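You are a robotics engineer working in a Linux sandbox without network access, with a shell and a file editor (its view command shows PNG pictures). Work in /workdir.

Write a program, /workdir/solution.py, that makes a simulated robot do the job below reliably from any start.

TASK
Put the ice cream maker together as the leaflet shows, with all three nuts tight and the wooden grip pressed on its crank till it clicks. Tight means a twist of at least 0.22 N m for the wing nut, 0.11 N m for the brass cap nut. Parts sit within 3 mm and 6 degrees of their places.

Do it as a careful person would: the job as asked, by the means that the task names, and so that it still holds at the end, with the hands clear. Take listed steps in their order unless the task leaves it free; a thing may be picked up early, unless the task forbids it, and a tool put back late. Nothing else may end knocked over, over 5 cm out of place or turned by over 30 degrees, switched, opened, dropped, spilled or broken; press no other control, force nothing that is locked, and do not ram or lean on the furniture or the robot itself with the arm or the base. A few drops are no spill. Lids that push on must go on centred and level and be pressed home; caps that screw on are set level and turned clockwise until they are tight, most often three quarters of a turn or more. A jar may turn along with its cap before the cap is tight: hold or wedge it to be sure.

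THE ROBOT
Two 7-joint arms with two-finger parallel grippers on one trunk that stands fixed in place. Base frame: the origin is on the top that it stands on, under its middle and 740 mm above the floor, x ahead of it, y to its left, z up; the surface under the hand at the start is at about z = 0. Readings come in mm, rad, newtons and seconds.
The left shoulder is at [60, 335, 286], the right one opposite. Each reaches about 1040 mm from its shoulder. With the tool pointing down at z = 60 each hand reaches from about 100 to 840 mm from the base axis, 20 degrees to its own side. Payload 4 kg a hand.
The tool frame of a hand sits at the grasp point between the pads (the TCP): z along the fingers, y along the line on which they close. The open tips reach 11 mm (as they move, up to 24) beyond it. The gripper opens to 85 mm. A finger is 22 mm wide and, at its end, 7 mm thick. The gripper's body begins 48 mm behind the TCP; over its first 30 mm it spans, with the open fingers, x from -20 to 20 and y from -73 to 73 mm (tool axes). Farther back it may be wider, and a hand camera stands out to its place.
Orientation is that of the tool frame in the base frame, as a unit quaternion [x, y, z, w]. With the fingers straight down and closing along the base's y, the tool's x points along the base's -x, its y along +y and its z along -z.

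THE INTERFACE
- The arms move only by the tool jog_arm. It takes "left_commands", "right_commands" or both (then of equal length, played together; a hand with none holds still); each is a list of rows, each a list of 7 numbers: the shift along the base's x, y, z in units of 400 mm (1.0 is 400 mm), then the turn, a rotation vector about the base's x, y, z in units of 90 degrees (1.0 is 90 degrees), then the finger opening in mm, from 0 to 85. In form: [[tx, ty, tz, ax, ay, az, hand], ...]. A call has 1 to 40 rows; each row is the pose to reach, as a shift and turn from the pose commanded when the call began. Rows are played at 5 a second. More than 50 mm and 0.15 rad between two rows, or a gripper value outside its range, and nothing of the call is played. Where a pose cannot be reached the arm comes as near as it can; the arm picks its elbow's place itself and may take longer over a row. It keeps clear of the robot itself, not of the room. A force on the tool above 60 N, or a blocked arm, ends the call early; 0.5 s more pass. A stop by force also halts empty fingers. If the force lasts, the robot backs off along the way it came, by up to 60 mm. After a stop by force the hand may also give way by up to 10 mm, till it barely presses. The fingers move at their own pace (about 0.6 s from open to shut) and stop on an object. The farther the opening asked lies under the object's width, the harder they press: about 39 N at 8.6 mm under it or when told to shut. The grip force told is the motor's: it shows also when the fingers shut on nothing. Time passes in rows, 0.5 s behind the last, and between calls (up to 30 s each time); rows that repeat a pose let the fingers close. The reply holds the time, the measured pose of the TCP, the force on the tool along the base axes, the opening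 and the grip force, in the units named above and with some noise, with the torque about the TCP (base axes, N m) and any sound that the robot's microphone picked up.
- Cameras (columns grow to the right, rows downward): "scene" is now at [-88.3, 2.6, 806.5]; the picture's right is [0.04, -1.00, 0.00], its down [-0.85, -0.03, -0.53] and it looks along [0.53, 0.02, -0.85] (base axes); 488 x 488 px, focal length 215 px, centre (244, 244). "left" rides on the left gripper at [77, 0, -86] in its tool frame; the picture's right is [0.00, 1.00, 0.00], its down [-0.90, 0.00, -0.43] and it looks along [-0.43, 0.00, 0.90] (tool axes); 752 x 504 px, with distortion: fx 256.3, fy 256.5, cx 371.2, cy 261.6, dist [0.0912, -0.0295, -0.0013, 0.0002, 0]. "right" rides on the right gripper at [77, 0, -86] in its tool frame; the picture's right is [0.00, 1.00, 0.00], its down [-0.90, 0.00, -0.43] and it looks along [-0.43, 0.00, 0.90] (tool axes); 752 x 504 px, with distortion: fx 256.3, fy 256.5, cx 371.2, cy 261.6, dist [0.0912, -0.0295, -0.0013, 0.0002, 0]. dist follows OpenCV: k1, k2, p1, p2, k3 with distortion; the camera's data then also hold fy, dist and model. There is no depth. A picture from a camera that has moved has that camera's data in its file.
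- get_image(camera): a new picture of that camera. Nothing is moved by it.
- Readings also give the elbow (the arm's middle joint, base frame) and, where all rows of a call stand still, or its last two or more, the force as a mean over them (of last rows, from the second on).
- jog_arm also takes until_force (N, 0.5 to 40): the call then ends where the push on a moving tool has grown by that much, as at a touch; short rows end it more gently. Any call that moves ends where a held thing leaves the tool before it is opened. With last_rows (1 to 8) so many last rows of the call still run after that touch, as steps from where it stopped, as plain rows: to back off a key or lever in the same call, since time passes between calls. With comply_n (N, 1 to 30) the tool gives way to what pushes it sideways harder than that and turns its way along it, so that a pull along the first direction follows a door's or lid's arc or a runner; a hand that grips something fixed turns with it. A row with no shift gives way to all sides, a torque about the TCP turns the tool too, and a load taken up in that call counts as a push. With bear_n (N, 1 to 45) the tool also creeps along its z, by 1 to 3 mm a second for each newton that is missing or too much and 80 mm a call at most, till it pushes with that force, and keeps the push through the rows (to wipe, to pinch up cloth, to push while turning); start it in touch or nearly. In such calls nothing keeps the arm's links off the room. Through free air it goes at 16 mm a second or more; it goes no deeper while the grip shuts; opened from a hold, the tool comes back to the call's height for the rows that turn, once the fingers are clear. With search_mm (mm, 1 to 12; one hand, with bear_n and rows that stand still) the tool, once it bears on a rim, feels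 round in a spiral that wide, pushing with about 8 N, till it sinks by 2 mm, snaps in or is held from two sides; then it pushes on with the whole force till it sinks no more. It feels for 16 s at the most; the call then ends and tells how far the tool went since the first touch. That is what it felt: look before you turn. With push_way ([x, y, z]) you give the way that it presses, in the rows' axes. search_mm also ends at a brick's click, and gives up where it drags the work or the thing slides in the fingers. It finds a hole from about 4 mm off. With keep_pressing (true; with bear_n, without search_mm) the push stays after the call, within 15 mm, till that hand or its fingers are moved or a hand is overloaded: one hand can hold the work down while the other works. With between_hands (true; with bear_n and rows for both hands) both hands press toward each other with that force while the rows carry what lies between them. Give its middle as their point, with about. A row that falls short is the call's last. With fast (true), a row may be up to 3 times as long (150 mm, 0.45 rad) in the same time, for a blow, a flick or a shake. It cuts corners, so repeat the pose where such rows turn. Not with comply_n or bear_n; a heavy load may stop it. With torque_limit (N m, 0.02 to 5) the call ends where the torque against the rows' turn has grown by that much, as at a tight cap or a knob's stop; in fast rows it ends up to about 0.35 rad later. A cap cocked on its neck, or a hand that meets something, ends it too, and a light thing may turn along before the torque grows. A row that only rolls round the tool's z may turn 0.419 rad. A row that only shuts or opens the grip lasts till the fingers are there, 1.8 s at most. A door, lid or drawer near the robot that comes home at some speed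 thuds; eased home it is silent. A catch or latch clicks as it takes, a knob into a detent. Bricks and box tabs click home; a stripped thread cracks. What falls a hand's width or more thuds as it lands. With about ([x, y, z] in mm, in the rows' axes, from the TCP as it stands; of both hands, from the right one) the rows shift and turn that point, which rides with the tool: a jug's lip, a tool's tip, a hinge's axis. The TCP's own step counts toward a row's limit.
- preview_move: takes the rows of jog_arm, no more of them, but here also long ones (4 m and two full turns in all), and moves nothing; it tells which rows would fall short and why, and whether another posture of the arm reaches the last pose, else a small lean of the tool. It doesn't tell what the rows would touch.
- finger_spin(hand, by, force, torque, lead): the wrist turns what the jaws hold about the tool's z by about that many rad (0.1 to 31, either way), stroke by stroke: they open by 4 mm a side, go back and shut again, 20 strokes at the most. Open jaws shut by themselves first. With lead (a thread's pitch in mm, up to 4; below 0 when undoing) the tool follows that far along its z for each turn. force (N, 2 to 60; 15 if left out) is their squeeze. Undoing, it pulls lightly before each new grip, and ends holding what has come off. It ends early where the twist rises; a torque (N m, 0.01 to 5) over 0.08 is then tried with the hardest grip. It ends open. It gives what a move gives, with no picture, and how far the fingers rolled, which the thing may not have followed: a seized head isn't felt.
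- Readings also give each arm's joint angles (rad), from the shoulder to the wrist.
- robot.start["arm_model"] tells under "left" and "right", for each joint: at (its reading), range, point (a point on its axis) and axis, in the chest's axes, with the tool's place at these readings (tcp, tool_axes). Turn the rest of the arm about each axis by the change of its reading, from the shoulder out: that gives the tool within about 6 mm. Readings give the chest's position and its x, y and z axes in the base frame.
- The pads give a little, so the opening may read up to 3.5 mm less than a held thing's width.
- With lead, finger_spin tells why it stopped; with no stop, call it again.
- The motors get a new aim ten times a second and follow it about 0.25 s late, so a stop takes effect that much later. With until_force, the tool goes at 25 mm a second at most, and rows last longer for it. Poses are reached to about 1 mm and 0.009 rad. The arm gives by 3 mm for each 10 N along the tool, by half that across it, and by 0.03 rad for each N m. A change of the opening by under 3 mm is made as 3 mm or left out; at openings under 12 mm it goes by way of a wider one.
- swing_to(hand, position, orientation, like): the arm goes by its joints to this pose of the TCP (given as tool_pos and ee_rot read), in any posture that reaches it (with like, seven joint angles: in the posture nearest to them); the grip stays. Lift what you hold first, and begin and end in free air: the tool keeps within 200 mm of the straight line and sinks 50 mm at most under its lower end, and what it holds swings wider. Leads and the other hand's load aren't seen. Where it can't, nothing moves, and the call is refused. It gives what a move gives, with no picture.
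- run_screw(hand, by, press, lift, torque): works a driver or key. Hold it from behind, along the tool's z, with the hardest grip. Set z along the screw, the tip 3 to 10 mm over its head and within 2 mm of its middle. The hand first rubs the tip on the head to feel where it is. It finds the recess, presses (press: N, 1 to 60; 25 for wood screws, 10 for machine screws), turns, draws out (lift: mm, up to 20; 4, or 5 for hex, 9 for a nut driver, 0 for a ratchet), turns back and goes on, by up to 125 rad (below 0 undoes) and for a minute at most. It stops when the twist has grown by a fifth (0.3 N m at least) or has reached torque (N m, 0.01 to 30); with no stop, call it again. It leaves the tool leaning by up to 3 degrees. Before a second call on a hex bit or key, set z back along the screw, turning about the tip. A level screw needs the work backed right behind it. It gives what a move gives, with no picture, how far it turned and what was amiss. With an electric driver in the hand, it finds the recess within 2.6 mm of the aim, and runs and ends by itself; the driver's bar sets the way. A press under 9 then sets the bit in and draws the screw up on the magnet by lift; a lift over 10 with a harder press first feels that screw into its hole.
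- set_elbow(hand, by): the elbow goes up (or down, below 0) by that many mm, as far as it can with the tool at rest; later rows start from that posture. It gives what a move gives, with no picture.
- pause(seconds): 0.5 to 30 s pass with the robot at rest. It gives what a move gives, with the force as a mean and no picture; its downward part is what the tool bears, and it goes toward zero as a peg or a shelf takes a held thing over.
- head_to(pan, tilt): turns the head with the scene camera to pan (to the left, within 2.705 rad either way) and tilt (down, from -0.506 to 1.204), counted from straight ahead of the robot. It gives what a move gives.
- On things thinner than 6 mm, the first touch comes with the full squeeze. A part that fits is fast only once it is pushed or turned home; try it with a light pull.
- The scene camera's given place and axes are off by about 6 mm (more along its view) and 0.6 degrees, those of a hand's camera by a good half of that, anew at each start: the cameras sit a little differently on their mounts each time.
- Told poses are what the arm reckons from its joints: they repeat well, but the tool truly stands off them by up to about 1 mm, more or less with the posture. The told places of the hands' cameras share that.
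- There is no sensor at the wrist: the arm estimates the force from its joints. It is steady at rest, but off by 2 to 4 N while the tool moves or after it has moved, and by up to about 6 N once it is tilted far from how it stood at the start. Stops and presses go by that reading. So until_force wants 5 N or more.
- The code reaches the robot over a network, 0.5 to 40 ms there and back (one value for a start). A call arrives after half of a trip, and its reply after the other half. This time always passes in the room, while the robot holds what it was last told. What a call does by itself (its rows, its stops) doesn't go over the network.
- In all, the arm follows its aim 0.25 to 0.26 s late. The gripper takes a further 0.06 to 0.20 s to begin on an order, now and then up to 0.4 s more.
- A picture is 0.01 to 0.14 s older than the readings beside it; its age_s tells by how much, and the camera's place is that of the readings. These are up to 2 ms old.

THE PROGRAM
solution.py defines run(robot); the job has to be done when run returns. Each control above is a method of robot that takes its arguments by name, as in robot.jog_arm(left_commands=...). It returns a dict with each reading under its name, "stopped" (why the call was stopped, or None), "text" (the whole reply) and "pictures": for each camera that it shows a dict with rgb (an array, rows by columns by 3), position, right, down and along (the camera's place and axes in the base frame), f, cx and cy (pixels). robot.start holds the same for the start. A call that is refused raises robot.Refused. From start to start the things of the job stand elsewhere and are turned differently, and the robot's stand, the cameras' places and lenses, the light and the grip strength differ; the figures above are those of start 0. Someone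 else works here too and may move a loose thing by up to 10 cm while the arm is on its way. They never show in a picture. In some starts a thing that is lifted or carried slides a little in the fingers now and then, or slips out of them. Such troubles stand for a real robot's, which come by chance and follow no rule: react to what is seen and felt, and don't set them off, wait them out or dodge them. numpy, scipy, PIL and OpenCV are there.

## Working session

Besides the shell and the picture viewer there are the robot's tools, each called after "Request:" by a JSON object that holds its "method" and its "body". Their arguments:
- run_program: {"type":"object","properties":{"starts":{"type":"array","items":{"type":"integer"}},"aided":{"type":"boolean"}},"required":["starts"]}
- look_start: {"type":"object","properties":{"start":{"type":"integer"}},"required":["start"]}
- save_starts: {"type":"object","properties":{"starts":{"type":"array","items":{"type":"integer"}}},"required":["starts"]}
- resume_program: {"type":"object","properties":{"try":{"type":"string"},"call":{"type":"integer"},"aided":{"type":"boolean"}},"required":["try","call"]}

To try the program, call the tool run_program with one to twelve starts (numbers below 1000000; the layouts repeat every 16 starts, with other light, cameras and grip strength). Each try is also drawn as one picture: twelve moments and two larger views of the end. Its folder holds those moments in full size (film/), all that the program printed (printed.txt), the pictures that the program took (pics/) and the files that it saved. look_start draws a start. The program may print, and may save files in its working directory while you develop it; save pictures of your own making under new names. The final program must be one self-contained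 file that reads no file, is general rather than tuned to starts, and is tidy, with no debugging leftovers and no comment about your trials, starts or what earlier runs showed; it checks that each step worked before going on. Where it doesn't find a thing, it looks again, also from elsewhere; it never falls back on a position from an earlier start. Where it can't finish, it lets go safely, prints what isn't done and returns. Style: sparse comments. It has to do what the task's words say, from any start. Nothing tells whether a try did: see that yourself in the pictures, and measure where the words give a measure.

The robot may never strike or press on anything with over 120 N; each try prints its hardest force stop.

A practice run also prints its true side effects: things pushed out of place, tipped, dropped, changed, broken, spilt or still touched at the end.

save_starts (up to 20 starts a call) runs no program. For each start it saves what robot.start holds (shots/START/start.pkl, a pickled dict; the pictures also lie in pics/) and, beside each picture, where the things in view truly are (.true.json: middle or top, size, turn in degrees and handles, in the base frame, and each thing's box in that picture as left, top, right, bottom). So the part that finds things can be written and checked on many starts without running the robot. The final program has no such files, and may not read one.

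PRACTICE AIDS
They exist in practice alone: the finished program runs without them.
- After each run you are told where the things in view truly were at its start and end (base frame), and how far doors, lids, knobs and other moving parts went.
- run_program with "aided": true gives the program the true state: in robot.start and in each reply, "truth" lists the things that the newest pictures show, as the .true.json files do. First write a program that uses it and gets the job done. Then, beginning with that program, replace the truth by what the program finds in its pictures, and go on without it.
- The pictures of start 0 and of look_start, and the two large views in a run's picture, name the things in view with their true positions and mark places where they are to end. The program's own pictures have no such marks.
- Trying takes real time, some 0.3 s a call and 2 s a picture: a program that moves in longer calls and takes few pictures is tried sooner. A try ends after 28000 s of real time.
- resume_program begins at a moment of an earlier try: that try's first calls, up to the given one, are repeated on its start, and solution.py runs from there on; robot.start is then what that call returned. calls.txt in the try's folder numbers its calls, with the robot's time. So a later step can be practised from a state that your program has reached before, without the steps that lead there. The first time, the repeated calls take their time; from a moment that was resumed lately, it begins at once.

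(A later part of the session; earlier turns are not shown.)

```bash
cd /workdir; cat src/d_arm.py src/e_parts.py src/f_find.py
```

```text
# ---------------------------------------------------------------- arms

def spin(axis, angles):
    return turn(np.multiply.outer(angles, axis))


def zyz(R):
    return (np.arctan2(R[:, 1, 2], R[:, 0, 2]), np.arccos(np.clip(R[:, 2, 2], -1, 1)),
            np.arctan2(R[:, 2, 1], -R[:, 2, 0]))


class Arm:
    """Kinematics of one arm, for choosing postures."""

    def __init__(self, model, chest):
        self.at = np.array(model["at"])
        self.point = np.array(model["point"]) + chest
        self.axis = unit(model["axis"])
        self.low, self.high = np.array(model["range"]).T
        self.tool = pose(np.array(model["tcp"]) + chest, np.array(model["tool_axes"]).T)
        tools, joints, ways = self.forward(np.zeros((1, 7)))
        self.rest = tools[0, :3, :3]
        self.sign = np.sign(ways[0].sum(1))
        self.shoulder = np.r_[joints[0, 0, :2], joints[0, 1, 2]]
        self.upper, self.fore, self.hand = np.diff(np.r_[joints[0, [1, 3, 5], 2], tools[0, 2, 3]])

    def forward(self, q):
        """Tool poses, joint places and joint axes for rows of joint angles."""
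        R, t = np.tile(np.eye(3), (len(q), 1, 1)), np.zeros((len(q), 3))
        joints, ways = [], []
        for i in range(7):
            joints.append(R @ self.point[i] + t)
            ways.append(R @ self.axis[i])
            R = R @ spin(self.axis[i], q[:, i] - self.at[i])
            t = joints[-1] - R @ self.point[i]
        T = np.tile(np.eye(4), (len(q), 1, 1))
        T[:, :3, :3], T[:, :3, 3] = R @ self.tool[:3, :3], R @ self.tool[:3, 3] + t
        return T, np.stack(joints, 1), np.stack(ways, 1)

    def tool_at(self, q):
        return self.forward(q[None])[0][0]

    def room(self, q):
        return np.minimum(q - self.low, self.high - q)

    def cost(self, q):
        """How near rows of joint angles are to limits and to stretched joints."""
        return (8 * np.sum(np.maximum(0.45 - self.room(q), 0) ** 2, 1) + 0.06 * np.sum(q[:, [0, 2, 4]] ** 2, 1)
                + 6 * np.maximum(0.7 - q[:, 3], 0) ** 2 + 4 * np.maximum(0.35 - np.abs(q[:, 5]), 0))

    def postures(self, T, swivels=np.arange(-75, 76, 15) * DEG):
        """Joint angles that reach the pose with the elbow up, each with a cost."""
        swivel, shoulder_flip, wrist_flip = grid(swivels, [0, 1], [0, 1]).T
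        wrist = np.tile(T[:3, 3] - self.hand * T[:3, 2] - self.shoulder, (len(swivel), 1))
        if not 215 < norm(wrist[0]) < self.upper + self.fore + 5:
            return np.zeros((0, 7)), np.zeros(0)
        for _ in range(3):
            d = np.minimum(norm(wrist), self.upper + self.fore - 0.5)[:, None]
            n = unit(wrist)
            up = unit(EZ - n * n[:, 2:])
            ahead = (d * d + self.upper ** 2 - self.fore ** 2) / (2 * d)
            out = np.cos(swivel)[:, None] * up + np.sin(swivel)[:, None] * np.cross(n, up)
            elbow = ahead * n + np.sqrt(np.maximum(self.upper ** 2 - ahead ** 2, 1)) * out
            e1, e2 = unit(elbow), unit(d * n - elbow)
            R = axes(e1, e2)
            bend = np.arccos(np.clip(np.sum(e1 * e2, 1), -1, 1))
            rest = (R @ spin(EY, bend)).transpose(0, 2, 1) @ T[:3, :3] @ self.rest.T
            q = np.stack([*zyz(R), bend, *zyz(rest)], 1)
            for first, flip in ((0, shoulder_flip), (4, wrist_flip)):
                q[:, [first, first + 2]] += np.pi * flip[:, None]
                q[:, first + 1] *= 1 - 2 * flip
            q = wrap(q * self.sign)
            error = self.forward(q)[0][:, :3, 3] - T[:3, 3]
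            wrist = wrist - error
        good = (norm(error) < 4) & (self.room(q).min(1) > 0.04) & (q[:, 3] > 0.25)
        cost = self.cost(q) + 0.8 * swivel ** 2 + 0.3 * wrist_flip
        order = np.flatnonzero(good)[np.argsort(cost[good])]
        return q[order], cost[order]

    def strain(self, places, pointing):
        """A quick estimate of the postures' cost for many places and directions of the tool."""
        wrist = places - self.hand * pointing - self.shoulder
        d = norm(wrist)[..., None]
        ahead = (d * d + self.upper ** 2 - self.fore ** 2) / (2 * d)
        n = wrist / d
        elbow = ahead * n + np.sqrt(np.maximum(self.upper ** 2 - ahead ** 2, 1)) * unit(EZ - n * n[..., 2:])
        bend = np.arccos(np.clip(np.sum(unit(wrist - elbow) * pointing, -1), -1, 1))
        d = d[..., 0]
        cost = ((d - 520) / 210) ** 4 + 12 * np.maximum(bend - 1.6, 0) ** 2 + 4 * np.maximum(0.35 - bend, 0)
        return np.where((d > 235) & (d < self.upper + self.fore - 6) & (bend < 2.45), cost, np.inf)

    def towards(self, q, T, stiff=300.0):
        """Moves the joints from q as near to the pose as they get; stiff weighs the angles."""
        far, angle = gap(T, self.tool_at(q))
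        weight = np.repeat([1, stiff], 3)
        for k in [*range(int(far / 30 + angle / 0.2) + 1, 0, -1), 1, 1, 1]:
            tools, joints, ways = self.forward(q[None])
            miss = np.r_[T[:3, 3] - tools[0, :3, 3], rotvec_of(T @ inverse(tools[0]))] * weight
            J = np.c_[np.cross(ways[0], tools[0, :3, 3] - joints[0]), ways[0]].T * weight[:, None]
            free = np.clip(self.room(q) / 0.3, 0.15, 1)
            step = free * (J.T @ np.linalg.solve(J * free @ J.T + 100 * np.eye(6), miss / k))
            q = np.clip(q + step / max(1, np.abs(step).max() / 0.3), self.low + 0.05, self.high - 0.05)
            q[3] = max(q[3], 0.25)
        return q

    def follow(self, q, T):
        """The posture that a straight move from q to the pose ends in, or None."""
        q = self.towards(q, T)
        far, angle = gap(T, self.tool_at(q))
        return q if far < 1 and angle < 0.01 else None

    def links(self, q):
        """The middle of the upper arm, the elbow, the wrist and the flange, for rows of angles."""
        tools, joints, _ = self.forward(q)
        return np.concatenate([joints[:, [2, 3, 5]], (tools[:, :3, 3] - 190 * tools[:, :3, 2])[:, None]], 1)

# ---------------------------------------------------------------- the parts
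# Each has its z along its axis, upwards as assembled, and its origin at its underside.

STUD_X, STUD_TOP, RIM_Z, LUG_Z = 110.0, 207.0, 160.0, 180.0


def both_sides(*solids):
    return [s * [k, 1, 1] for s in solids for k in (1, -1)]


def plate(corners, half):
    return np.array([(x, y, z) for x, z in corners for y in (-half, half)], float)


PAIL = Shape([lathe((84, 0), (100, RIM_Z), sides=48),
              *both_sides(box(94, 124, -16, 16, 166, LUG_Z),
                          lathe((4, LUG_Z), (4, STUD_TOP), sides=16, at=(STUD_X, 0)))],
             [ring(88, RIM_Z, 48)])
CAN = Shape([lathe((50, 0), (50, 145), sides=48)], [ring(47.8, 145, 48)])
DASHER = Shape([lathe((1.5, 0), (3.5, 3), (3.5, 10), sides=12), lathe((5, 10), (5, 184.5), sides=16),
                box(-3.8, 3.8, -3.8, 3.8, 184.5, 196.5),
                lathe((2.8, 196.5), (2.8, 207), sides=12),
                *[box(-43, 43, -1.5, 1.5, z - 3, z + 3) for z in (13.5, 48.3, 83.3)],
                *[box(-2, 2, -38, 38, z - 3, z + 3) for z in (14, 115.7)],
                *[box(-2.7, 2.7, y - 3.5, y + 3.5, 12, 119) for y in (-40.5, 40.5)]])
LID = Shape([lathe((53, 0), (53, 11), sides=48), lathe((14.5, 11), (14.5, 26))], [ring(5.5, 26)])
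FRAME = Shape([box(-102, 102, -11, 11, 0, 10), lathe((17.5, 0), (17.5, 22)),
               *both_sides(lathe((15, 0), (15, 11), at=(STUD_X, 0)))],
              [ring(5.5, 22), *both_sides(ring(4.6, 11, at=(STUD_X, 0)))])
WING_NUT = Shape([lathe((8.5, 0), (8.5, 15), sides=24),
                  *both_sides(plate([(8, 2.5), (10.5, 2.8), (19.4, 16.3), (18, 24), (11.2, 23), (8, 15.5)], 1.7))],
                 [ring(4, 15, 16)], [ring(4, 0, 16)])
CRANK = Shape([box(-11, 11, -11, 11, 0, 12), box(11, 75, -8, 8, 0, 8), lathe((4, 8), (4, 33), (3, 36), sides=16, at=(65, 0))],
              [np.array([(4.3, 4.3, 12), (-4.3, 4.3, 12), (-4.3, -4.3, 12), (4.3, -4.3, 12)])])
CAP_NUT = Shape([lathe((11.5, 0), (11.5, 14)), lathe((12, 14), (11, 17), (7, 19.2), (0.1, 20))])
GRIP = Shape([lathe((10.3, 0), (10.3, 28)), lathe((10.3, 28), (12.5, 33), (13.3, 38), (11.8, 44), (7, 49))],
             undersides=[ring(4.5, 0, 16)])
SLAB = box(-120, 120, -150, 150, 0, 8)
LABEL = np.array([(-42, -149, 8), (42, -149, 8), (42, -136, 8), (-42, -136, 8)], float)
CAN_BOARD = Shape([SLAB, lathe((40, 8), (40, 19), at=(0, -74))], [LABEL])
FRAME_BOARD = Shape([SLAB, box(-114, -61, -76, -64, 8, 18), box(-114, -61, 64, 76, 8, 18)], [LABEL])
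LEAFLET = Shape([np.r_[box(-210, 210, -96, -94, 0, 1), box(-210, 210, 54, 56, 264, 265)],
                 box(-210, 210, -94, 96, 0, 2)])

# The robot's column and the posts of its arms.
STAND = Shape([lathe((44, 0), (44, 85), sides=16), box(-135, 74, -25, 25, 80, 110),
               rod(np.array([0, 0, 120]), np.array([-110, 0, 700]), 22),
               *[lathe((47, 0), (47, 160), (55, 260), (55, 335), sides=16, at=(60, y)) for y in (-330, 330)]])


def staves(profile, count):
    """A hollow wall as convex pieces."""
    rings = np.array([ring(r, z, count) for r, z in profile])
    return [np.r_[rings[:, k - 1], rings[:, k]] for k in range(count)]


def leaning(tilt, side=90):
    """The upward direction in a thing that leans by tilt degrees, with that side of it raised."""
    return level(side * DEG) * np.sin(tilt * DEG) + EZ * np.cos(tilt * DEG)


class Pinch(NamedTuple):
    """A place for the fingers: they close along way on point, which lies depth behind their tips."""
    point: np.ndarray
    way: np.ndarray
    width: float
    depth: float
    cost: float = 0.0


def all_round(height, width, depth, cost=0.0, radius=0.0):
    return [Pinch(height * EZ + radius * way, way, width, depth, cost)
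            for way in ring(1, 0, 24)[:24 if radius else 12]]


class Kind:
    """A sort of thing.

    paint: points within it, by colour. rests: its upward directions when it lies about, the
    usual ones first. folds: how many turns about its axis look alike, 0 for a round thing.
    floor: the usual height of what it lies on. bulk: its shape with its hollows.
    """

    def __init__(self, name, shape, paint, rests=([EZ],), folds=0, floor=4.0, bulk=None, pinches=()):
        self.name, self.shape, self.rests, self.folds, self.floor = name, shape, rests, folds, floor
        self.bulk, self.pinches = bulk or shape, pinches
        self.paint = {colour: np.reshape(points, (-1, 3)).astype(float) for colour, points in paint.items()}
        self.radius = norm(shape.points - shape.middle).max()

    def skin(self):
        return surface(self.shape.solids, np.clip(self.radius / 8, 4, 10))

    def balls_at(self, T, radius=1.0):
        return np.c_[apply(T, self.skin), np.full(len(self.skin), radius)]

    def lowest(self, T):
        return apply(T, self.shape.points)[:, 2].min()

    def resting(self, upward, yaw, floor):
        """The pose in which it lies on that level with its middle over the origin."""
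        T = pose(R=turn(yaw * EZ) @ axes(upward, EX if abs(upward[0]) < 0.9 else EY).T)
        return shifted(T, [*-apply(T, self.shape.middle)[:2], floor - self.lowest(T)])

    def yaws(self, upward, step):
        folds = self.folds if upward[2] ** 2 > 0.9999 else 1
        return np.linspace(0, 2 * np.pi / folds, round(2 * np.pi / folds / step), False) if folds else [0.0]

    def twin(self, T, like):
        """Of the poses that look just like T, the one nearest to like."""
        R = T[:3, :3].T @ like[:3, :3]
        yaw = np.arctan2(R[1, 0] - R[0, 1], R[0, 0] + R[1, 1])
        return T @ upright(0, yaw - wrap(yaw, 2 * np.pi / self.folds) if self.folds else yaw)

    def grasps(self):
        """Tool poses in the thing's frame, each with its pinch."""
        poses, pinches = [], []
        for pinch, flip, angle in itertools.product(self.pinches, (1, -1), np.arange(-150, 151, 15) * DEG):
            y = unit(pinch.way) * flip
            z = turn(angle * y) @ -EZ
            R = axes(z, np.cross(y, z))
            for aside in (0, -3.5, 3.5, -6.5, 6.5) if self.radius < 35 and angle else (0,):
                G = pose(pinch.point + R @ [aside, 0, pinch.depth - tip_reach(pinch.width)], R)
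                balls = hand_balls(round(pinch.width) + 9)
                if not self.bulk.meets(apply(G, balls[:, :3]), balls[:, 3]):
                    poses.append(G)
                    pinches.append(pinch._replace(cost=pinch.cost + 0.03 * abs(aside)))
        return np.array(poses), pinches


def on_axis(*heights):
    return np.outer(heights, EZ)


pail_kind = Kind(
    "pail", PAIL,
    {"pail": np.r_[ring(94, RIM_Z, 12), ring(60, 130, 4)], "red": grid([-118, -104, 104, 118], [-9, 9], [176])},
    folds=2, floor=0,
    bulk=Shape(staves([(72, 0), (85, 0), (88, RIM_Z), (101, RIM_Z)], 16) + PAIL.solids[1:]
               + both_sides(plate([(90, 85), (99, 85), (116, 166), (98, 166)], 16))))
leaflet_kind = Kind(
    "leaflet", LEAFLET,
    {"paper": [(x, -96 + 0.57 * z, z) for x, z in grid(np.arange(-200, 201, 80), [10, 90, 170, 255])],
     "table": np.r_[grid(np.arange(-200, 201, 100), [-110, 110], [0]), grid([-224, 224], [-90, 0, 90], [0])]},
    folds=1, floor=0, bulk=Shape([LEAFLET.points]))
board_paint = {"board": grid(np.arange(-112, 113, 56), np.arange(-130, 141, 54), [8]),
               "paper": grid([-36, 36], [-142], [8])}
board_kinds = [Kind("board", shape, board_paint, folds=1, floor=0) for shape in (CAN_BOARD, FRAME_BOARD)]
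can_kind = Kind(
    "can", CAN, {"steel": np.r_[ring(43, 145, 12), ring(22, 145, 4)]}, ([EZ, leaning(8)], [leaning(90)]),
    bulk=Shape(staves([(47.8, 0), (50, 0), (47.8, 145), (50, 145)], 16)), pinches=all_round(135, 2.5, 12, radius=49))
dasher_kind = Kind(
    "dasher", DASHER,
    {"steel": np.r_[on_axis(*range(10, 200, 20)), grid([-36, 36], [0], [13.5, 48.3, 83.3])],
     "beech": grid([0], [-41, 41], [25, 50, 75, 105])},
    ([leaning(90, 45), leaning(90, 135)], [leaning(tilt, side) for tilt in (80, 102) for side in (45, 135)],
     [leaning(tilt, side) for tilt in (15, 30, 45, 62) for side in (0, 45, 90, 135)]),
    folds=2, pinches=all_round(168, 10, 12, 0.3) + all_round(138, 10, 12))
lid_kind = Kind(
    "lid", LID, {"bright": np.r_[ring(46, 10, 12), ring(28, 10, 6)]}, ([EZ], [leaning(8), leaning(160), -EZ]),
    pinches=all_round(19, 29, 6.5) + all_round(21, 29, 4.5, 0.5))
frame_kind = Kind(
    "frame", FRAME, {"red": np.r_[grid([-119, -90, -60, -30, 30, 60, 90, 119], [-5, 5], [8]), ring(12, 20, 4)]},
    ([EZ, leaning(6, 0)], [leaning(90), leaning(174, 0)]), folds=2, floor=12,
    pinches=[Pinch(13 * EZ, EY, 35, 9), *all_round(17, 35, 5, 0.6)])
crank_kind = Kind(
    "crank", CRANK, {"dark": np.r_[grid([-8, 8], [-8, 8], [10]), grid([20, 35, 50, 71], [-4, 4], [6])]},
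    ([EZ], [leaning(90, 90), leaning(90, -90), leaning(160, 0)]), folds=1, floor=8,
    pinches=[Pinch(7 * EZ, EY, 22, 5), Pinch(np.array([30, 0, 5]), EY, 16, 3.5, 0.8)])
cap_kind = Kind(
    "cap nut", CAP_NUT, {"brass": np.r_[ring(7, 10, 6), on_axis(14)]}, ([EZ], [leaning(90), -EZ]),
    pinches=all_round(10, 23.5, 6.5))
grip_kind = Kind(
    "grip", GRIP, {"beech": np.r_[ring(6, 5, 3), ring(6, 20, 3), ring(8, 38, 4), on_axis(44)]},
    ([leaning(85), leaning(72), leaning(99), EZ],), pinches=all_round(38, 26.5, 7) + all_round(12, 20.6, 6))
wing_kind = Kind(
    "wing nut", WING_NUT, {"steel": [(-15, 0, 18), (15, 0, 18), (-10, 0, 10), (10, 0, 10), (0, 0, 4), (0, 0, 11)]},
    ([leaning(90), leaning(127), EZ], [leaning(90, 70), leaning(90, 110), -EZ]), folds=2,
    pinches=[Pinch(9 * EZ, EY, 17, 6.5),
             *[Pinch(17 * EZ, level(a * DEG), 38.5, 4.5, abs(a) / 20) for a in (0, -10, 10, -20, 20)]])


# ---------------------------------------------------------------- finding things

class Scan:
    """What several views show of a patch of the table, on level planes."""

    def __init__(self, views, low, high, step, known=(), table=None):
        self.views, self.step, self.known = views, step, known
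        self.axes = [np.arange(low[i], high[i], step) for i in (0, 1)]
        self.places = grid(*self.axes, [0.0])
        self.size = (len(self.axes[0]), len(self.axes[1]))
        self.covers = [np.minimum(v.robot_cover, v.cover([*known, *([(v.gripper, v.tool)] if v.gripper else [])]))
                       for v in views]
        self.allowed = np.ones(self.size, bool)
        if table is not None:
            self.allowed = (depth_within(table, self.places) > -25).reshape(self.size)
        self.layers = {}

    def layer(self, colour, z):
        """The share of the views in which each place at this height has the colour."""
        z = round(z / self.step / 1.5) * self.step * 1.5
        if (colour, z) not in self.layers:
            X, total, weight = self.places + z * EZ, 0, 0.3
            for view, cover in zip(self.views, self.covers):
                free, uv = view.before(X, cover)
                w = (free * (600 / norm(X - view.eye)) ** 2).reshape(self.size)
                uv = uv.astype(np.float32).reshape(*self.size, 2)
                total, weight = total + w * cv2.remap(view.colour(colour), uv, None, cv2.INTER_LINEAR), weight + w
            self.layers[colour, z] = np.float32((total + 0.1) / weight)
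        return self.layers[colour, z]

    def mean_at(self, colour, points):
        total = 0
        for x, y, z in points:
            shift = np.float32([[1, 0, -round(y / self.step)], [0, 1, -round(x / self.step)]])
            total += cv2.warpAffine(self.layer(colour, z), shift, self.size[::-1], flags=cv2.INTER_NEAREST)
        return total / len(points)

    def matches(self, kind, T, count):
        """The places at which the kind, turned like T, has its colours within it and not around it."""
        score = np.average([self.mean_at(colour, apply(T, points)) for colour, points in kind.paint.items()],
                           0, [len(points) for points in kind.paint.values()]).astype(np.float32)
        ways, corners = ring(1, 0, 10), apply(T, kind.shape.points)
        around = corners[(corners @ ways.T).argmax(0)] + (5 + 1.5 * self.step) * ways
        score = (score - 0.5 * self.mean_at(next(iter(kind.paint)), around)) * self.allowed
        for _ in range(count):
            i, j = np.unravel_index(score.argmax(), self.size)
            yield score[i, j], shifted(T, [self.axes[0][i], self.axes[1][j], 0])
            cv2.circle(score, (int(j), int(i)), int(20 / self.step) + 2, 0, -1)


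def depth_within(polygon, X):
    """How far the points lie within a convex polygon, given by the equations of its sides."""
    return -(X[..., :2] @ polygon[:, :2].T + polygon[:, 2]).max(-1)


def find_table(views):
    scan = Scan(views, (-300, -900), (1100, 800), 10)
    green = cv2.morphologyEx(np.uint8(scan.layer("table", 0) > 0.55), cv2.MORPH_OPEN, np.ones((3, 3)))
    _, labels, stats, _ = cv2.connectedComponentsWithStats(green)
    top = (stats[labels, cv2.CC_STAT_AREA] > 100) & (green > 0)
    if not top.any():
        raise Trouble("the table is not to be seen")
    corners = cv2.boxPoints(cv2.minAreaRect(np.float32(scan.places[top.ravel(), :2])))
    return ConvexHull(corners).equations


def colour_fit(kind, T, views, others=()):
    """The share of the kind's painted points that have their colours in the pictures."""
    values = [0.0]
    for view in views:
        for colour, points in kind.paint.items():
            X = apply(T, points)
            values += list(sample(view.colour(colour), view.project(X[view.shows(X, others)])))
    return float(np.sum(values) / (len(values) - 0.5))


def likeness(kind, T, views, others=()):
    """From 0 to 1: how well the pictures show such a thing at this pose."""
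    return support(kind.shape, T, views, others) * np.sqrt(colour_fit(kind, T, views, others))


def best_views(kind, T, views, others=(), count=3):
    X = apply(T, kind.skin[::len(kind.skin) // 20])
    worth = np.array([v.shows(X, others).mean() / norm(X.mean(0) - v.eye) for v in views])
    return [views[k] for k in np.argsort(-worth)[:count] if worth[k] > 0.35 * worth.max()]


def lying_near(kind, T):
    """A prior for a thing that rests about at this pose."""
    if kind.floor == 0:
        return near(T, np.array([30, 30, 0.3]), np.array([0.002, 0.002, 0.3]))
    return near(T, np.array([15, 15, 5.0]), np.array([0.12, 0.12, 0.3]))


def fitted(kind, T, views, others=()):
    T = refine(kind.shape, T, views, lying_near(kind, T), others)
    return likeness(kind, T, views, others), T


def rivals(kind, T, views, others):
    """Fits that are easily mistaken for this one: turned about, and shifted lengthwise."""
    views = best_views(kind, T, views, others)
    lengthwise = T[:3, np.ptp(kind.shape.points, axis=0).argmax()] * [1, 1, 0]
    shifts = np.outer(np.linspace(-0.4, 0.4, 101) * kind.radius, lengthwise)
    starts = turned(T, np.pi * EZ, apply(T, kind.shape.middle)), slide(kind.shape, T, views, shifts, others)[1]
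    return [fitted(kind, start, views, others) for start in starts]


def search(kind, scan, others=(), enough=0.5):
    """The pose at which the scan shows such a thing best, with its likeness."""
    best = (0.0, None)
    turn_step = np.clip(14 / kind.radius, 6 * DEG, 24 * DEG)
    for rests in kind.rests:
        turns = [kind.resting(upward, yaw, kind.floor) for upward in rests for yaw in kind.yaws(upward, turn_step)]
        count = max(3 if kind.radius < 60 else 1, 10 // len(turns))
        guesses = [found for T in turns for found in scan.matches(kind, T, count)]
        guesses.sort(key=lambda guess: -guess[0])
        slid = []
        for score, T in guesses[:90 if kind.radius < 60 else 30]:
            views = best_views(kind, T, scan.views, others)
            if score > max(0.12, 0.55 * guesses[0][0]) and views:
                edges, T = slide(kind.shape, T, views, spread(2 * scan.step, scan.step / 2), others)
                slid.append((edges * np.sqrt(score), T, views))
        fits = [fitted(kind, T, views, others) for _, T, views in sorted(slid, key=lambda item: -item[0])[:6]]
        best = max([best, *fits], key=lambda fit: fit[0])
        if best[1] is not None:
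            best = max(best, *rivals(kind, best[1], scan.views, others), key=lambda fit: fit[0])
        if best[0] > enough:
            break
    return best
```

```bash
cd /workdir; cat src/g_hand.py src/h_cell.py
```

```text
# ---------------------------------------------------------------- moving a hand

def back(T, distance):
    return shifted(T, -distance * T[:3, 2])


def up(T, height):
    return shifted(T, height * EZ)


def along_line(A, B, step, turn_step=0.14):
    """Poses from just after A up to B."""
    shift, rotvec = B[:3, 3] - A[:3, 3], rotvec_of(B @ inverse(A))
    n = int(max(norm(shift) / step, norm(rotvec) / turn_step)) + 1
    return [moved_by(A, np.r_[shift, rotvec] * k / n) for k in range(1, n + 1)]


def carried(balls, tools):
    """The balls at each of these poses, as places and radii."""
    tools = np.reshape(tools, (-1, 4, 4))
    X = balls[:, :3] @ tools[:, :3, :3].transpose(0, 2, 1) + tools[:, None, :3, 3]
    return X, np.tile(balls[:, 3], (len(tools), 1))


class Hand:
    """One arm with its gripper and camera."""

    def __init__(self, cell, side):
        self.cell, self.side = cell, side
        start = cell.reply
        self.arm = Arm(start["arm_model"][side], start["chest position"])
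        self.told_mount = inverse(self.tool) @ told_camera(start["pictures"][side])
        self.mount, self.tint = self.told_mount, USUAL_TINT
        self.opening = 85.0
        self.held, self.hold, self.pinch = None, None, None
        self.outward = 1 if side == "left" else -1
        self.home = self.arm.postures(tool_down([300, 470 * self.outward, 420], 0.5 * self.outward))[0][0]

    def reading(self, name):
        return np.array(self.cell.reply[f"{self.side}_{name}"], float)

    @property
    def tool(self):
        return pose(self.reading("tool_pos"), Rotation.from_quat(self.reading("ee_rot")).as_matrix())

    @property
    def q(self):
        return self.reading("joint angles")

    @property
    def width(self):
        return float(self.reading("width"))

    @property
    def other(self):
        return self.cell.hands[self.side == "left"]

    def view_of(self, picture):
        tool = told_camera(picture) @ inverse(self.told_mount)
        robot = [(STAND, np.eye(4)), self.other.as_obstacle(), (Shape(self.as_obstacle()[0].solids[:2]), np.eye(4))]
        return View(picture, tool @ self.mount, tool, self.width, robot, self.tint)

    def calibrate(self, views):
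        """Finds the camera's true place and hue from views with open fingers, and corrects these."""
        self.mount = finger_mount(views)
        self.tint = table_tint(views)
        return [View(v.picture, v.tool @ self.mount, v.tool, 85, v.robot, self.tint) for v in views]

    def view_from(self, T):
        """What the camera would cover with the tool at this pose."""
        return View(self.cell.robot.start["pictures"][self.side], T @ self.mount, T, self.width)

    def look(self):
        self.rows([(0 * EZ, 0 * EZ, self.opening)])
        return self.view_of(self.cell.robot.get_image(camera=self.side)["pictures"][self.side])

    # what is in the way

    def as_obstacle(self):
        tool, points = self.tool, self.arm.links(self.q[None])[0]
        rods = [rod(a, b, 47) for a, b in zip(np.r_[[self.arm.shoulder], points[1:3]], points[1:])]
        hand = [apply(tool, s) for s in gripper_shape(round(self.width)).solids + WRIST]
        return Shape(rods + hand), np.eye(4)

    def links_clear(self, q, obstacles):
        points = self.arm.links(np.reshape(q, (-1, 7)))
        X = points[:, :-1] + np.linspace(0, 1, 7)[:, None, None, None] * np.diff(points, axis=1)
        return is_clear(X, np.full(X.shape[:-1], 60.0), obstacles)

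    def own_balls(self):
        balls = hand_balls(2 * round(min(self.width, 84) / 2))
        return balls if self.held is None else np.r_[balls, self.held.kind.balls_at(self.hold)]

    def swing_clear(self, start, goal, obstacles, margin):
        levers = np.array([700, 700, 500, 500, 300, 300, 150])
        q = np.linspace(start, goal, int(norm((goal - start) * levers) / 30) + 2)
        X, radius = carried(self.own_balls(), self.arm.forward(q)[0])
        return self.links_clear(q, obstacles) and is_clear(X, radius + margin, obstacles)

    def line_clear(self, A, B, obstacles, margin=0.0):
        """The margin is taken up over the first stretch of the way."""
        way = along_line(A, B, 10)
        X, radius = carried(self.own_balls(), way)
        return is_clear(X, radius + np.minimum(np.arange(len(way)) * 2.5, margin)[:, None], obstacles)

    def exits(self, q, obstacles, margin):
        """Postures in free air to which a straight move leads from q, the nearest first."""
        tool = self.arm.tool_at(q)
        for height in (0, 50, 110, 180, 270):
            for aside in (0 * EZ, *ring(0.4 * height, 0, 8), *ring(height, 0, 8)) if height else (0 * EZ,):
                end = self.arm.towards(q, shifted(tool, height * EZ + aside), 60.0) if height else q
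                if self.swing_clear(end, end, obstacles, margin):
                    if self.line_clear(tool, self.arm.tool_at(end), obstacles, margin / 2 - 10):
                        yield end
                        break

    def route(self, goal, obstacles):
        """Postures to swing through, from one straight out of here to one straight before the goal."""
        for margin in (40, 20):
            ends = self.exits(self.q, obstacles, margin), self.exits(goal, obstacles, margin)
            first, last = [], []
            for _ in range(5):
                for found, more in zip((first, last), ends):
                    found.extend(itertools.islice(more, 1))
                if first and last and self.swing_clear(first[-1], last[-1], obstacles, margin):
                    return first[-1], last[-1]
            halves = [next((q for q in found if self.swing_clear(q, self.home, obstacles, margin)), None)
                      for found in (first, last)]
            if all(q is not None for q in halves):
                return halves[0], self.home, halves[1]
        raise Trouble(f"no free way for the {self.side} arm")

    def posture_for(self, T, obstacles, onward=()):
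        """A posture at the pose from which each run of poses in onward can be followed.

        Gives the postures at the pose and at the ends of the runs, or None.
        """
        options, cost = self.arm.postures(T)
        cost = cost + 0.1 * norm((options - self.q)[:, :6])
        for q in options[np.argsort(cost)[:5]]:
            found = [q]
            for run in onward:
                found.append(q)
                for U in run:
                    found[-1] = None if found[-1] is None else self.arm.follow(found[-1], U)
                if found[-1] is None:
                    break
            else:
                if self.links_clear(found, obstacles):
                    return found
        return None

    # calls to the robot

    def note(self, reply):
        self.cell.reply = reply
        return reply["stopped"]

    def rows(self, steps, **options):
        """Plays steps of (shift, rotation vector, opening), counted from where the tool is."""
        rows = [[*map(float, np.r_[shift / 400, rotvec / (np.pi / 2), opening])] for shift, rotvec, opening in steps]
        self.opening = rows[-1][6]
        return self.note(self.cell.robot.jog_arm(**{f"{self.side}_commands": rows}, **options))

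    def line(self, T, step=40.0, rest=1, **options):
        """Goes straight to the pose; gives the reason if the robot stopped early."""
        A = self.tool
        step = max(step, gap(A, T)[0] / 36)
        steps = [(U[:3, 3] - A[:3, 3], rotvec_of(U @ inverse(A)), self.opening) for U in along_line(A, T, step)]
        return self.rows(steps + steps[-1:] * rest, **options)

    def move(self, T, step=40.0, within=3.0):
        """Goes straight to the pose and makes sure that it got there."""
        for _ in range(3):
            stopped = self.line(T, step)
            far, angle = gap(self.tool, T)
            if stopped or far + 100 * angle < within:
                break
        if stopped or far + 100 * angle > 5 + 2 * within:
            raise Trouble(f"the {self.side} hand did not get there ({stopped or 'out of reach'})")

    def jaws(self, opening):
        self.rows([(0 * EZ, 0 * EZ, np.clip(opening, 0, 85))] * 3)

    def swing(self, q, splits=4):
        """Goes by the joints, in legs short enough to keep close to a straight line."""
        tools = self.arm.forward(np.linspace(self.q, q, 9))[0]
        places = tools[:, :3, 3]
        straight = (norm(places - np.linspace(places[0], places[-1], 9)).max() < 130
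                    and places[:, 2].min() > places[[0, -1], 2].min() - 25)
        if straight:
            try:
                stopped = self.note(self.cell.robot.swing_to(
                    hand=self.side, position=places[-1].tolist(), like=q.tolist(),
                    orientation=Rotation.from_matrix(tools[-1, :3, :3]).as_quat().tolist()))
            except self.cell.robot.Refused:
                stopped = "nothing moved"
            if not stopped:
                return
            if "nothing moved" not in stopped:
                raise Trouble(f"the {self.side} arm did not get there ({stopped})")
        if splits == 0:
            return self.move(tools[-1], within=12)
        self.swing((self.q + q) / 2, splits - 1)
        self.swing(q, splits - 1)

    def travel(self, q):
        """Goes to the posture: straight out into free air, by the joints, and straight in."""
        path = self.route(q, [*self.cell.obstacles(), self.other.as_obstacle()])
        if norm(path[0] - self.q) > 0.01:
            self.move(self.arm.tool_at(path[0]), within=12)
        for posture in path[1:]:
            self.swing(posture)
        if norm(path[-1] - q) > 0.01:
            self.move(self.arm.tool_at(q), within=6)

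    def reach(self, T):
        """Travels to the pose if a posture reaches it."""
        obstacles = [*self.cell.obstacles(), self.other.as_obstacle()]
        found = self.posture_for(T, obstacles)
        if found is None or not is_clear(*carried(self.own_balls(), T), obstacles):
            return False
        self.travel(found[0])
        return True

    def park(self):
        if np.abs(self.q - self.home).max() > 0.2:
            self.travel(self.home)


def is_clear(X, radius, obstacles, margin=0.0):
    """Whether the balls keep off the table and off the obstacles, each a shape with its pose."""
    X, radius = X.reshape(-1, 3), radius.ravel()
    if len(X) == 0 or np.any(X[:, 2] < radius):
        return len(X) == 0
    low, high = X.min(0) - radius.max() - margin, X.max(0) + radius.max() + margin
    for shape, T in obstacles:
        corners = apply(T, shape.points)
        if np.all((corners.min(0) < high) & (corners.max(0) > low)):
            if shape.meets(apply(inverse(T), X), radius + margin):
                return False
    return True


# ---------------------------------------------------------------- keeping track of things

SURVEY = {"right": [(400, -200, 0.3, -10), (610, -220, 0.6, -3)],
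          "left": [(560, 80, 0.7, -10), (330, 150, 0.7, -10), (220, 120, 3.0, -10)]}
UNSEEN = Shape([box(-200, 1100, -900, 900, 0, 270)])
SEEN = 0.5


class Thing:
    """T is its pose while it lies about or sits in the machine, and None while it is held or lost."""

    def __init__(self, kind):
        self.kind, self.T, self.built_in = kind, None, False

    @property
    def middle(self):
        return apply(self.T, self.kind.shape.middle)


class Cell:
    """The robot and what it knows of the table."""

    def __init__(self, robot):
        self.robot, self.reply = robot, robot.start
        self.hands = [Hand(self, side) for side in HANDS]
        self.table, self.calibrated = None, False
        self.things = [Thing(kind) for kind in (
            pail_kind, leaflet_kind, can_kind, lid_kind, frame_kind, *board_kinds, crank_kind, dasher_kind,
            cap_kind, grip_kind, wing_kind, wing_kind)]
        (self.pail, self.leaflet, self.can, self.lid, self.frame, *self.boards, self.crank, self.dasher,
         self.cap, self.grip) = self.things[:-2]
        self.wing_nuts = self.things[-2:]

    def about(self, *without):
        return [t for t in self.things if t.T is not None and t not in without]

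    def obstacles(self, *without):
        found = [(t.kind.bulk, t.T) for t in self.about(*without)] + [(STAND, np.eye(4))]
        return found + [(UNSEEN, np.eye(4))] * (self.pail.T is None or self.leaflet.T is None)

    def occluders(self, *without):
        found = [(t.kind.bulk, t.T) for t in self.about(*without, *self.boards)]
        return found + [(h.held.kind.shape, h.tool @ h.hold) for h in self.hands if h.held not in (None, *without)]

    def shift(self, thing, T):
        """Notes a new pose; what is built in goes along with the pail."""
        if thing.T is not None:
            T = thing.kind.twin(T, thing.T)
            for part in self.about() if thing is self.pail else ():
                if part.built_in:
                    part.T = T @ inverse(thing.T) @ part.T
        thing.T = T

    def seek(self, thing, views, around=None):
        """Searches the views for the thing, all over the table or near a place."""
        kind = thing.kind
        step = 8 if kind.radius > 150 else 4 if around is None or kind.radius > 45 else 2.5
        low, high = (-60, -800), (980, 620)
        if around is not None:
            low, high = around[:2] - 130 - kind.radius, around[:2] + 130 + kind.radius
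        inside = [t for t in self.things if t.built_in and thing is self.pail]
        known = [(Shape(t.kind.shape.solids[1:]) if t in self.boards and thing not in self.boards else t.kind.shape, t.T)
                 for t in self.about(thing, *inside)]
        score, T = search(kind, Scan(views, low, high, step, known, self.table), self.occluders(thing, *inside))
        if score < 0.45:
            return 0.0
        self.shift(thing, T)
        return score

    def seek_boards(self, views):
        """The boards differ only in their rests: the better match of the two is taken first."""
        found = []
        for board in self.boards:
            found.append((self.seek(board, views), board.T))
            board.T = None
        first = int(found[1][0] > found[0][0])
        self.boards[first].T = found[first][1]
        self.seek(self.boards[1 - first], views)

    def overview(self, turn_by):
        """Pictures of the whole table from both hands and from the head."""
        views = []
        for hand in self.hands[::-1]:
            hand.other.park()
            hand.jaws(85)
            own = []
            for x, y, yaw, lean in SURVEY[hand.side]:
                if any(hand.reach(tool_down([x, y, z], yaw + turn_by, lean * DEG)) for z in (335, 365)):
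                    own.append(hand.look())
            hand.park()
            own.append(hand.look())
            views += own if self.calibrated else hand.calibrate(own)
        self.calibrated = True
        self.reply = self.robot.head_to(pan=0.0, tilt=1.05)
        picture = self.robot.get_image(camera="scene")["pictures"]["scene"]
        robot = [(STAND, np.eye(4))] + [hand.as_obstacle() for hand in self.hands]
        scene = View(picture, told_camera(picture), robot=robot)
        scene.tint = table_tint([scene])
        return views, scene

    def survey(self, wanted):
        """Finds all that lies about, and looks again from elsewhere while a wanted thing is missing."""
        for turn_by in (0, 1.3, -1.3):
            views, scene = self.overview(turn_by)
            if self.table is None:
                self.table = find_table([*views, scene])
            for thing in self.things:
                if thing.T is not None and not thing.built_in and not self.follow(thing, views):
                    thing.T = None if thing is not self.pail else thing.T
                    self.seek(thing, views)
                elif thing in self.boards and all(board.T is None for board in self.boards):
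                    self.seek_boards([*views, scene])
                elif thing.T is None:
                    self.seek(thing, [*views, scene] if thing.kind.radius > 150 else views)
            missing = [t.kind.name for t in wanted if t.T is None]
            if not missing:
                return
        raise Trouble(f"the {missing[0]} is not to be found")

    def follow(self, thing, views):
        """Corrects the thing's pose if the views show it about where it was."""
        kind = thing.kind
        others = self.occluders(thing)
        views = best_views(kind, thing.T, views, others)
        if not views:
            return False
        T = slide(kind.shape, thing.T, views, spread(8, 1.5), others)[1]
        score, T = max((fitted(kind, start, views, others) for start in (thing.T, T)), key=lambda fit: fit[0])
        if score > SEEN:
            self.shift(thing, T)
            return True
        return False

    def notice(self, view, *without):
        """Catches up with loose things that are in plain view and no longer where they were."""
        for thing in self.about(*without, self.leaflet, *self.boards):
            if thing.built_in or norm(thing.middle - view.eye) > 400:
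                continue
            others = self.occluders(thing)
            plain = view.shows(apply(thing.T, thing.kind.skin[::4]), others).mean() > 0.75
            if plain and likeness(thing.kind, thing.T, [view], others) < 0.2 and not self.follow(thing, [view]):
                self.seek(thing, [view], thing.middle)

    def viewpoints(self, thing, hands):
        """Poses from which a hand camera sees the thing, with their hands, the best first."""
        X = apply(thing.T, thing.kind.skin[::len(thing.kind.skin) // 30])
        distance = 140 + 1.3 * thing.kind.radius
        options = []
        for hand, yaw, lean, far in itertools.product(hands, np.arange(12) * 30 * DEG, (-10, 10, 30), (1, 1.5)):
            T = tool_down(0, yaw, lean * DEG)
            camera = T @ hand.mount
            T = shifted(T, thing.middle - apply(camera, far * distance * unit([0, -0.18, 1])))
            cost = hand.arm.postures(T, np.array([-0.5, 0, 0.5]))[1]
            if len(cost):
                eye = apply(T, hand.mount[:3, 3])
                hidden = np.any([shape.hides(apply(inverse(U), X), apply(inverse(U), eye))
                                 for shape, U in [(STAND, np.eye(4)), *self.occluders(thing)]], 0).mean()
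                options.append((cost[0] + 6 * hidden + 2 * far + gap(T, hand.tool)[0] / 600, hand, T))
        return [option[1:] for option in sorted(options, key=lambda option: option[0])]

    def look_at(self, thing, hands, views=()):
        """A close view of the thing from a direction that the given views do not have."""
        for hand, T in self.viewpoints(thing, hands):
            sight = thing.middle - apply(T, hand.mount[:3, 3])
            if all(between(sight, thing.middle - v.eye) > 25 * DEG for v in views):
                balls = hand_balls(84) + [0, 0, 0, 12]
                if is_clear(*carried(balls, T), self.obstacles()):
                    hand.other.park()
                    if hand.reach(T):
                        if hand.opening < 85:
                            hand.jaws(85)
                        return hand.look()
        raise Trouble(f"no place from which to see the {thing.kind.name}")

    def study(self, thing, views):
        """Takes the thing's pose from the newest close views; gives those that still hold."""
        kind, newest = thing.kind, views[-1:]
        self.notice(newest[0], thing)
        for some in (views[-3:], newest):
            if (self.follow(thing, some) if kind.radius > 45 else self.seek(thing, some, thing.middle)):
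                if likeness(kind, thing.T, newest, self.occluders(thing)) > SEEN - 0.1:
                    return some
        return newest if self.seek(thing, newest, thing.middle) else []

    def examine(self, thing, hands=None):
        """Looks closely from two sides; gives the views."""
        views = []
        for attempt in range(6):
            if thing.T is None:
                self.survey([thing])
            views = self.study(thing, [*views, self.look_at(thing, hands or self.hands, views)])
            if len(views) > 1:
                return views
            if not views and thing is not self.pail:
                thing.T = None
            elif not views:
                self.survey([thing])
        raise Trouble(f"the {thing.kind.name} is not to be made out")
```

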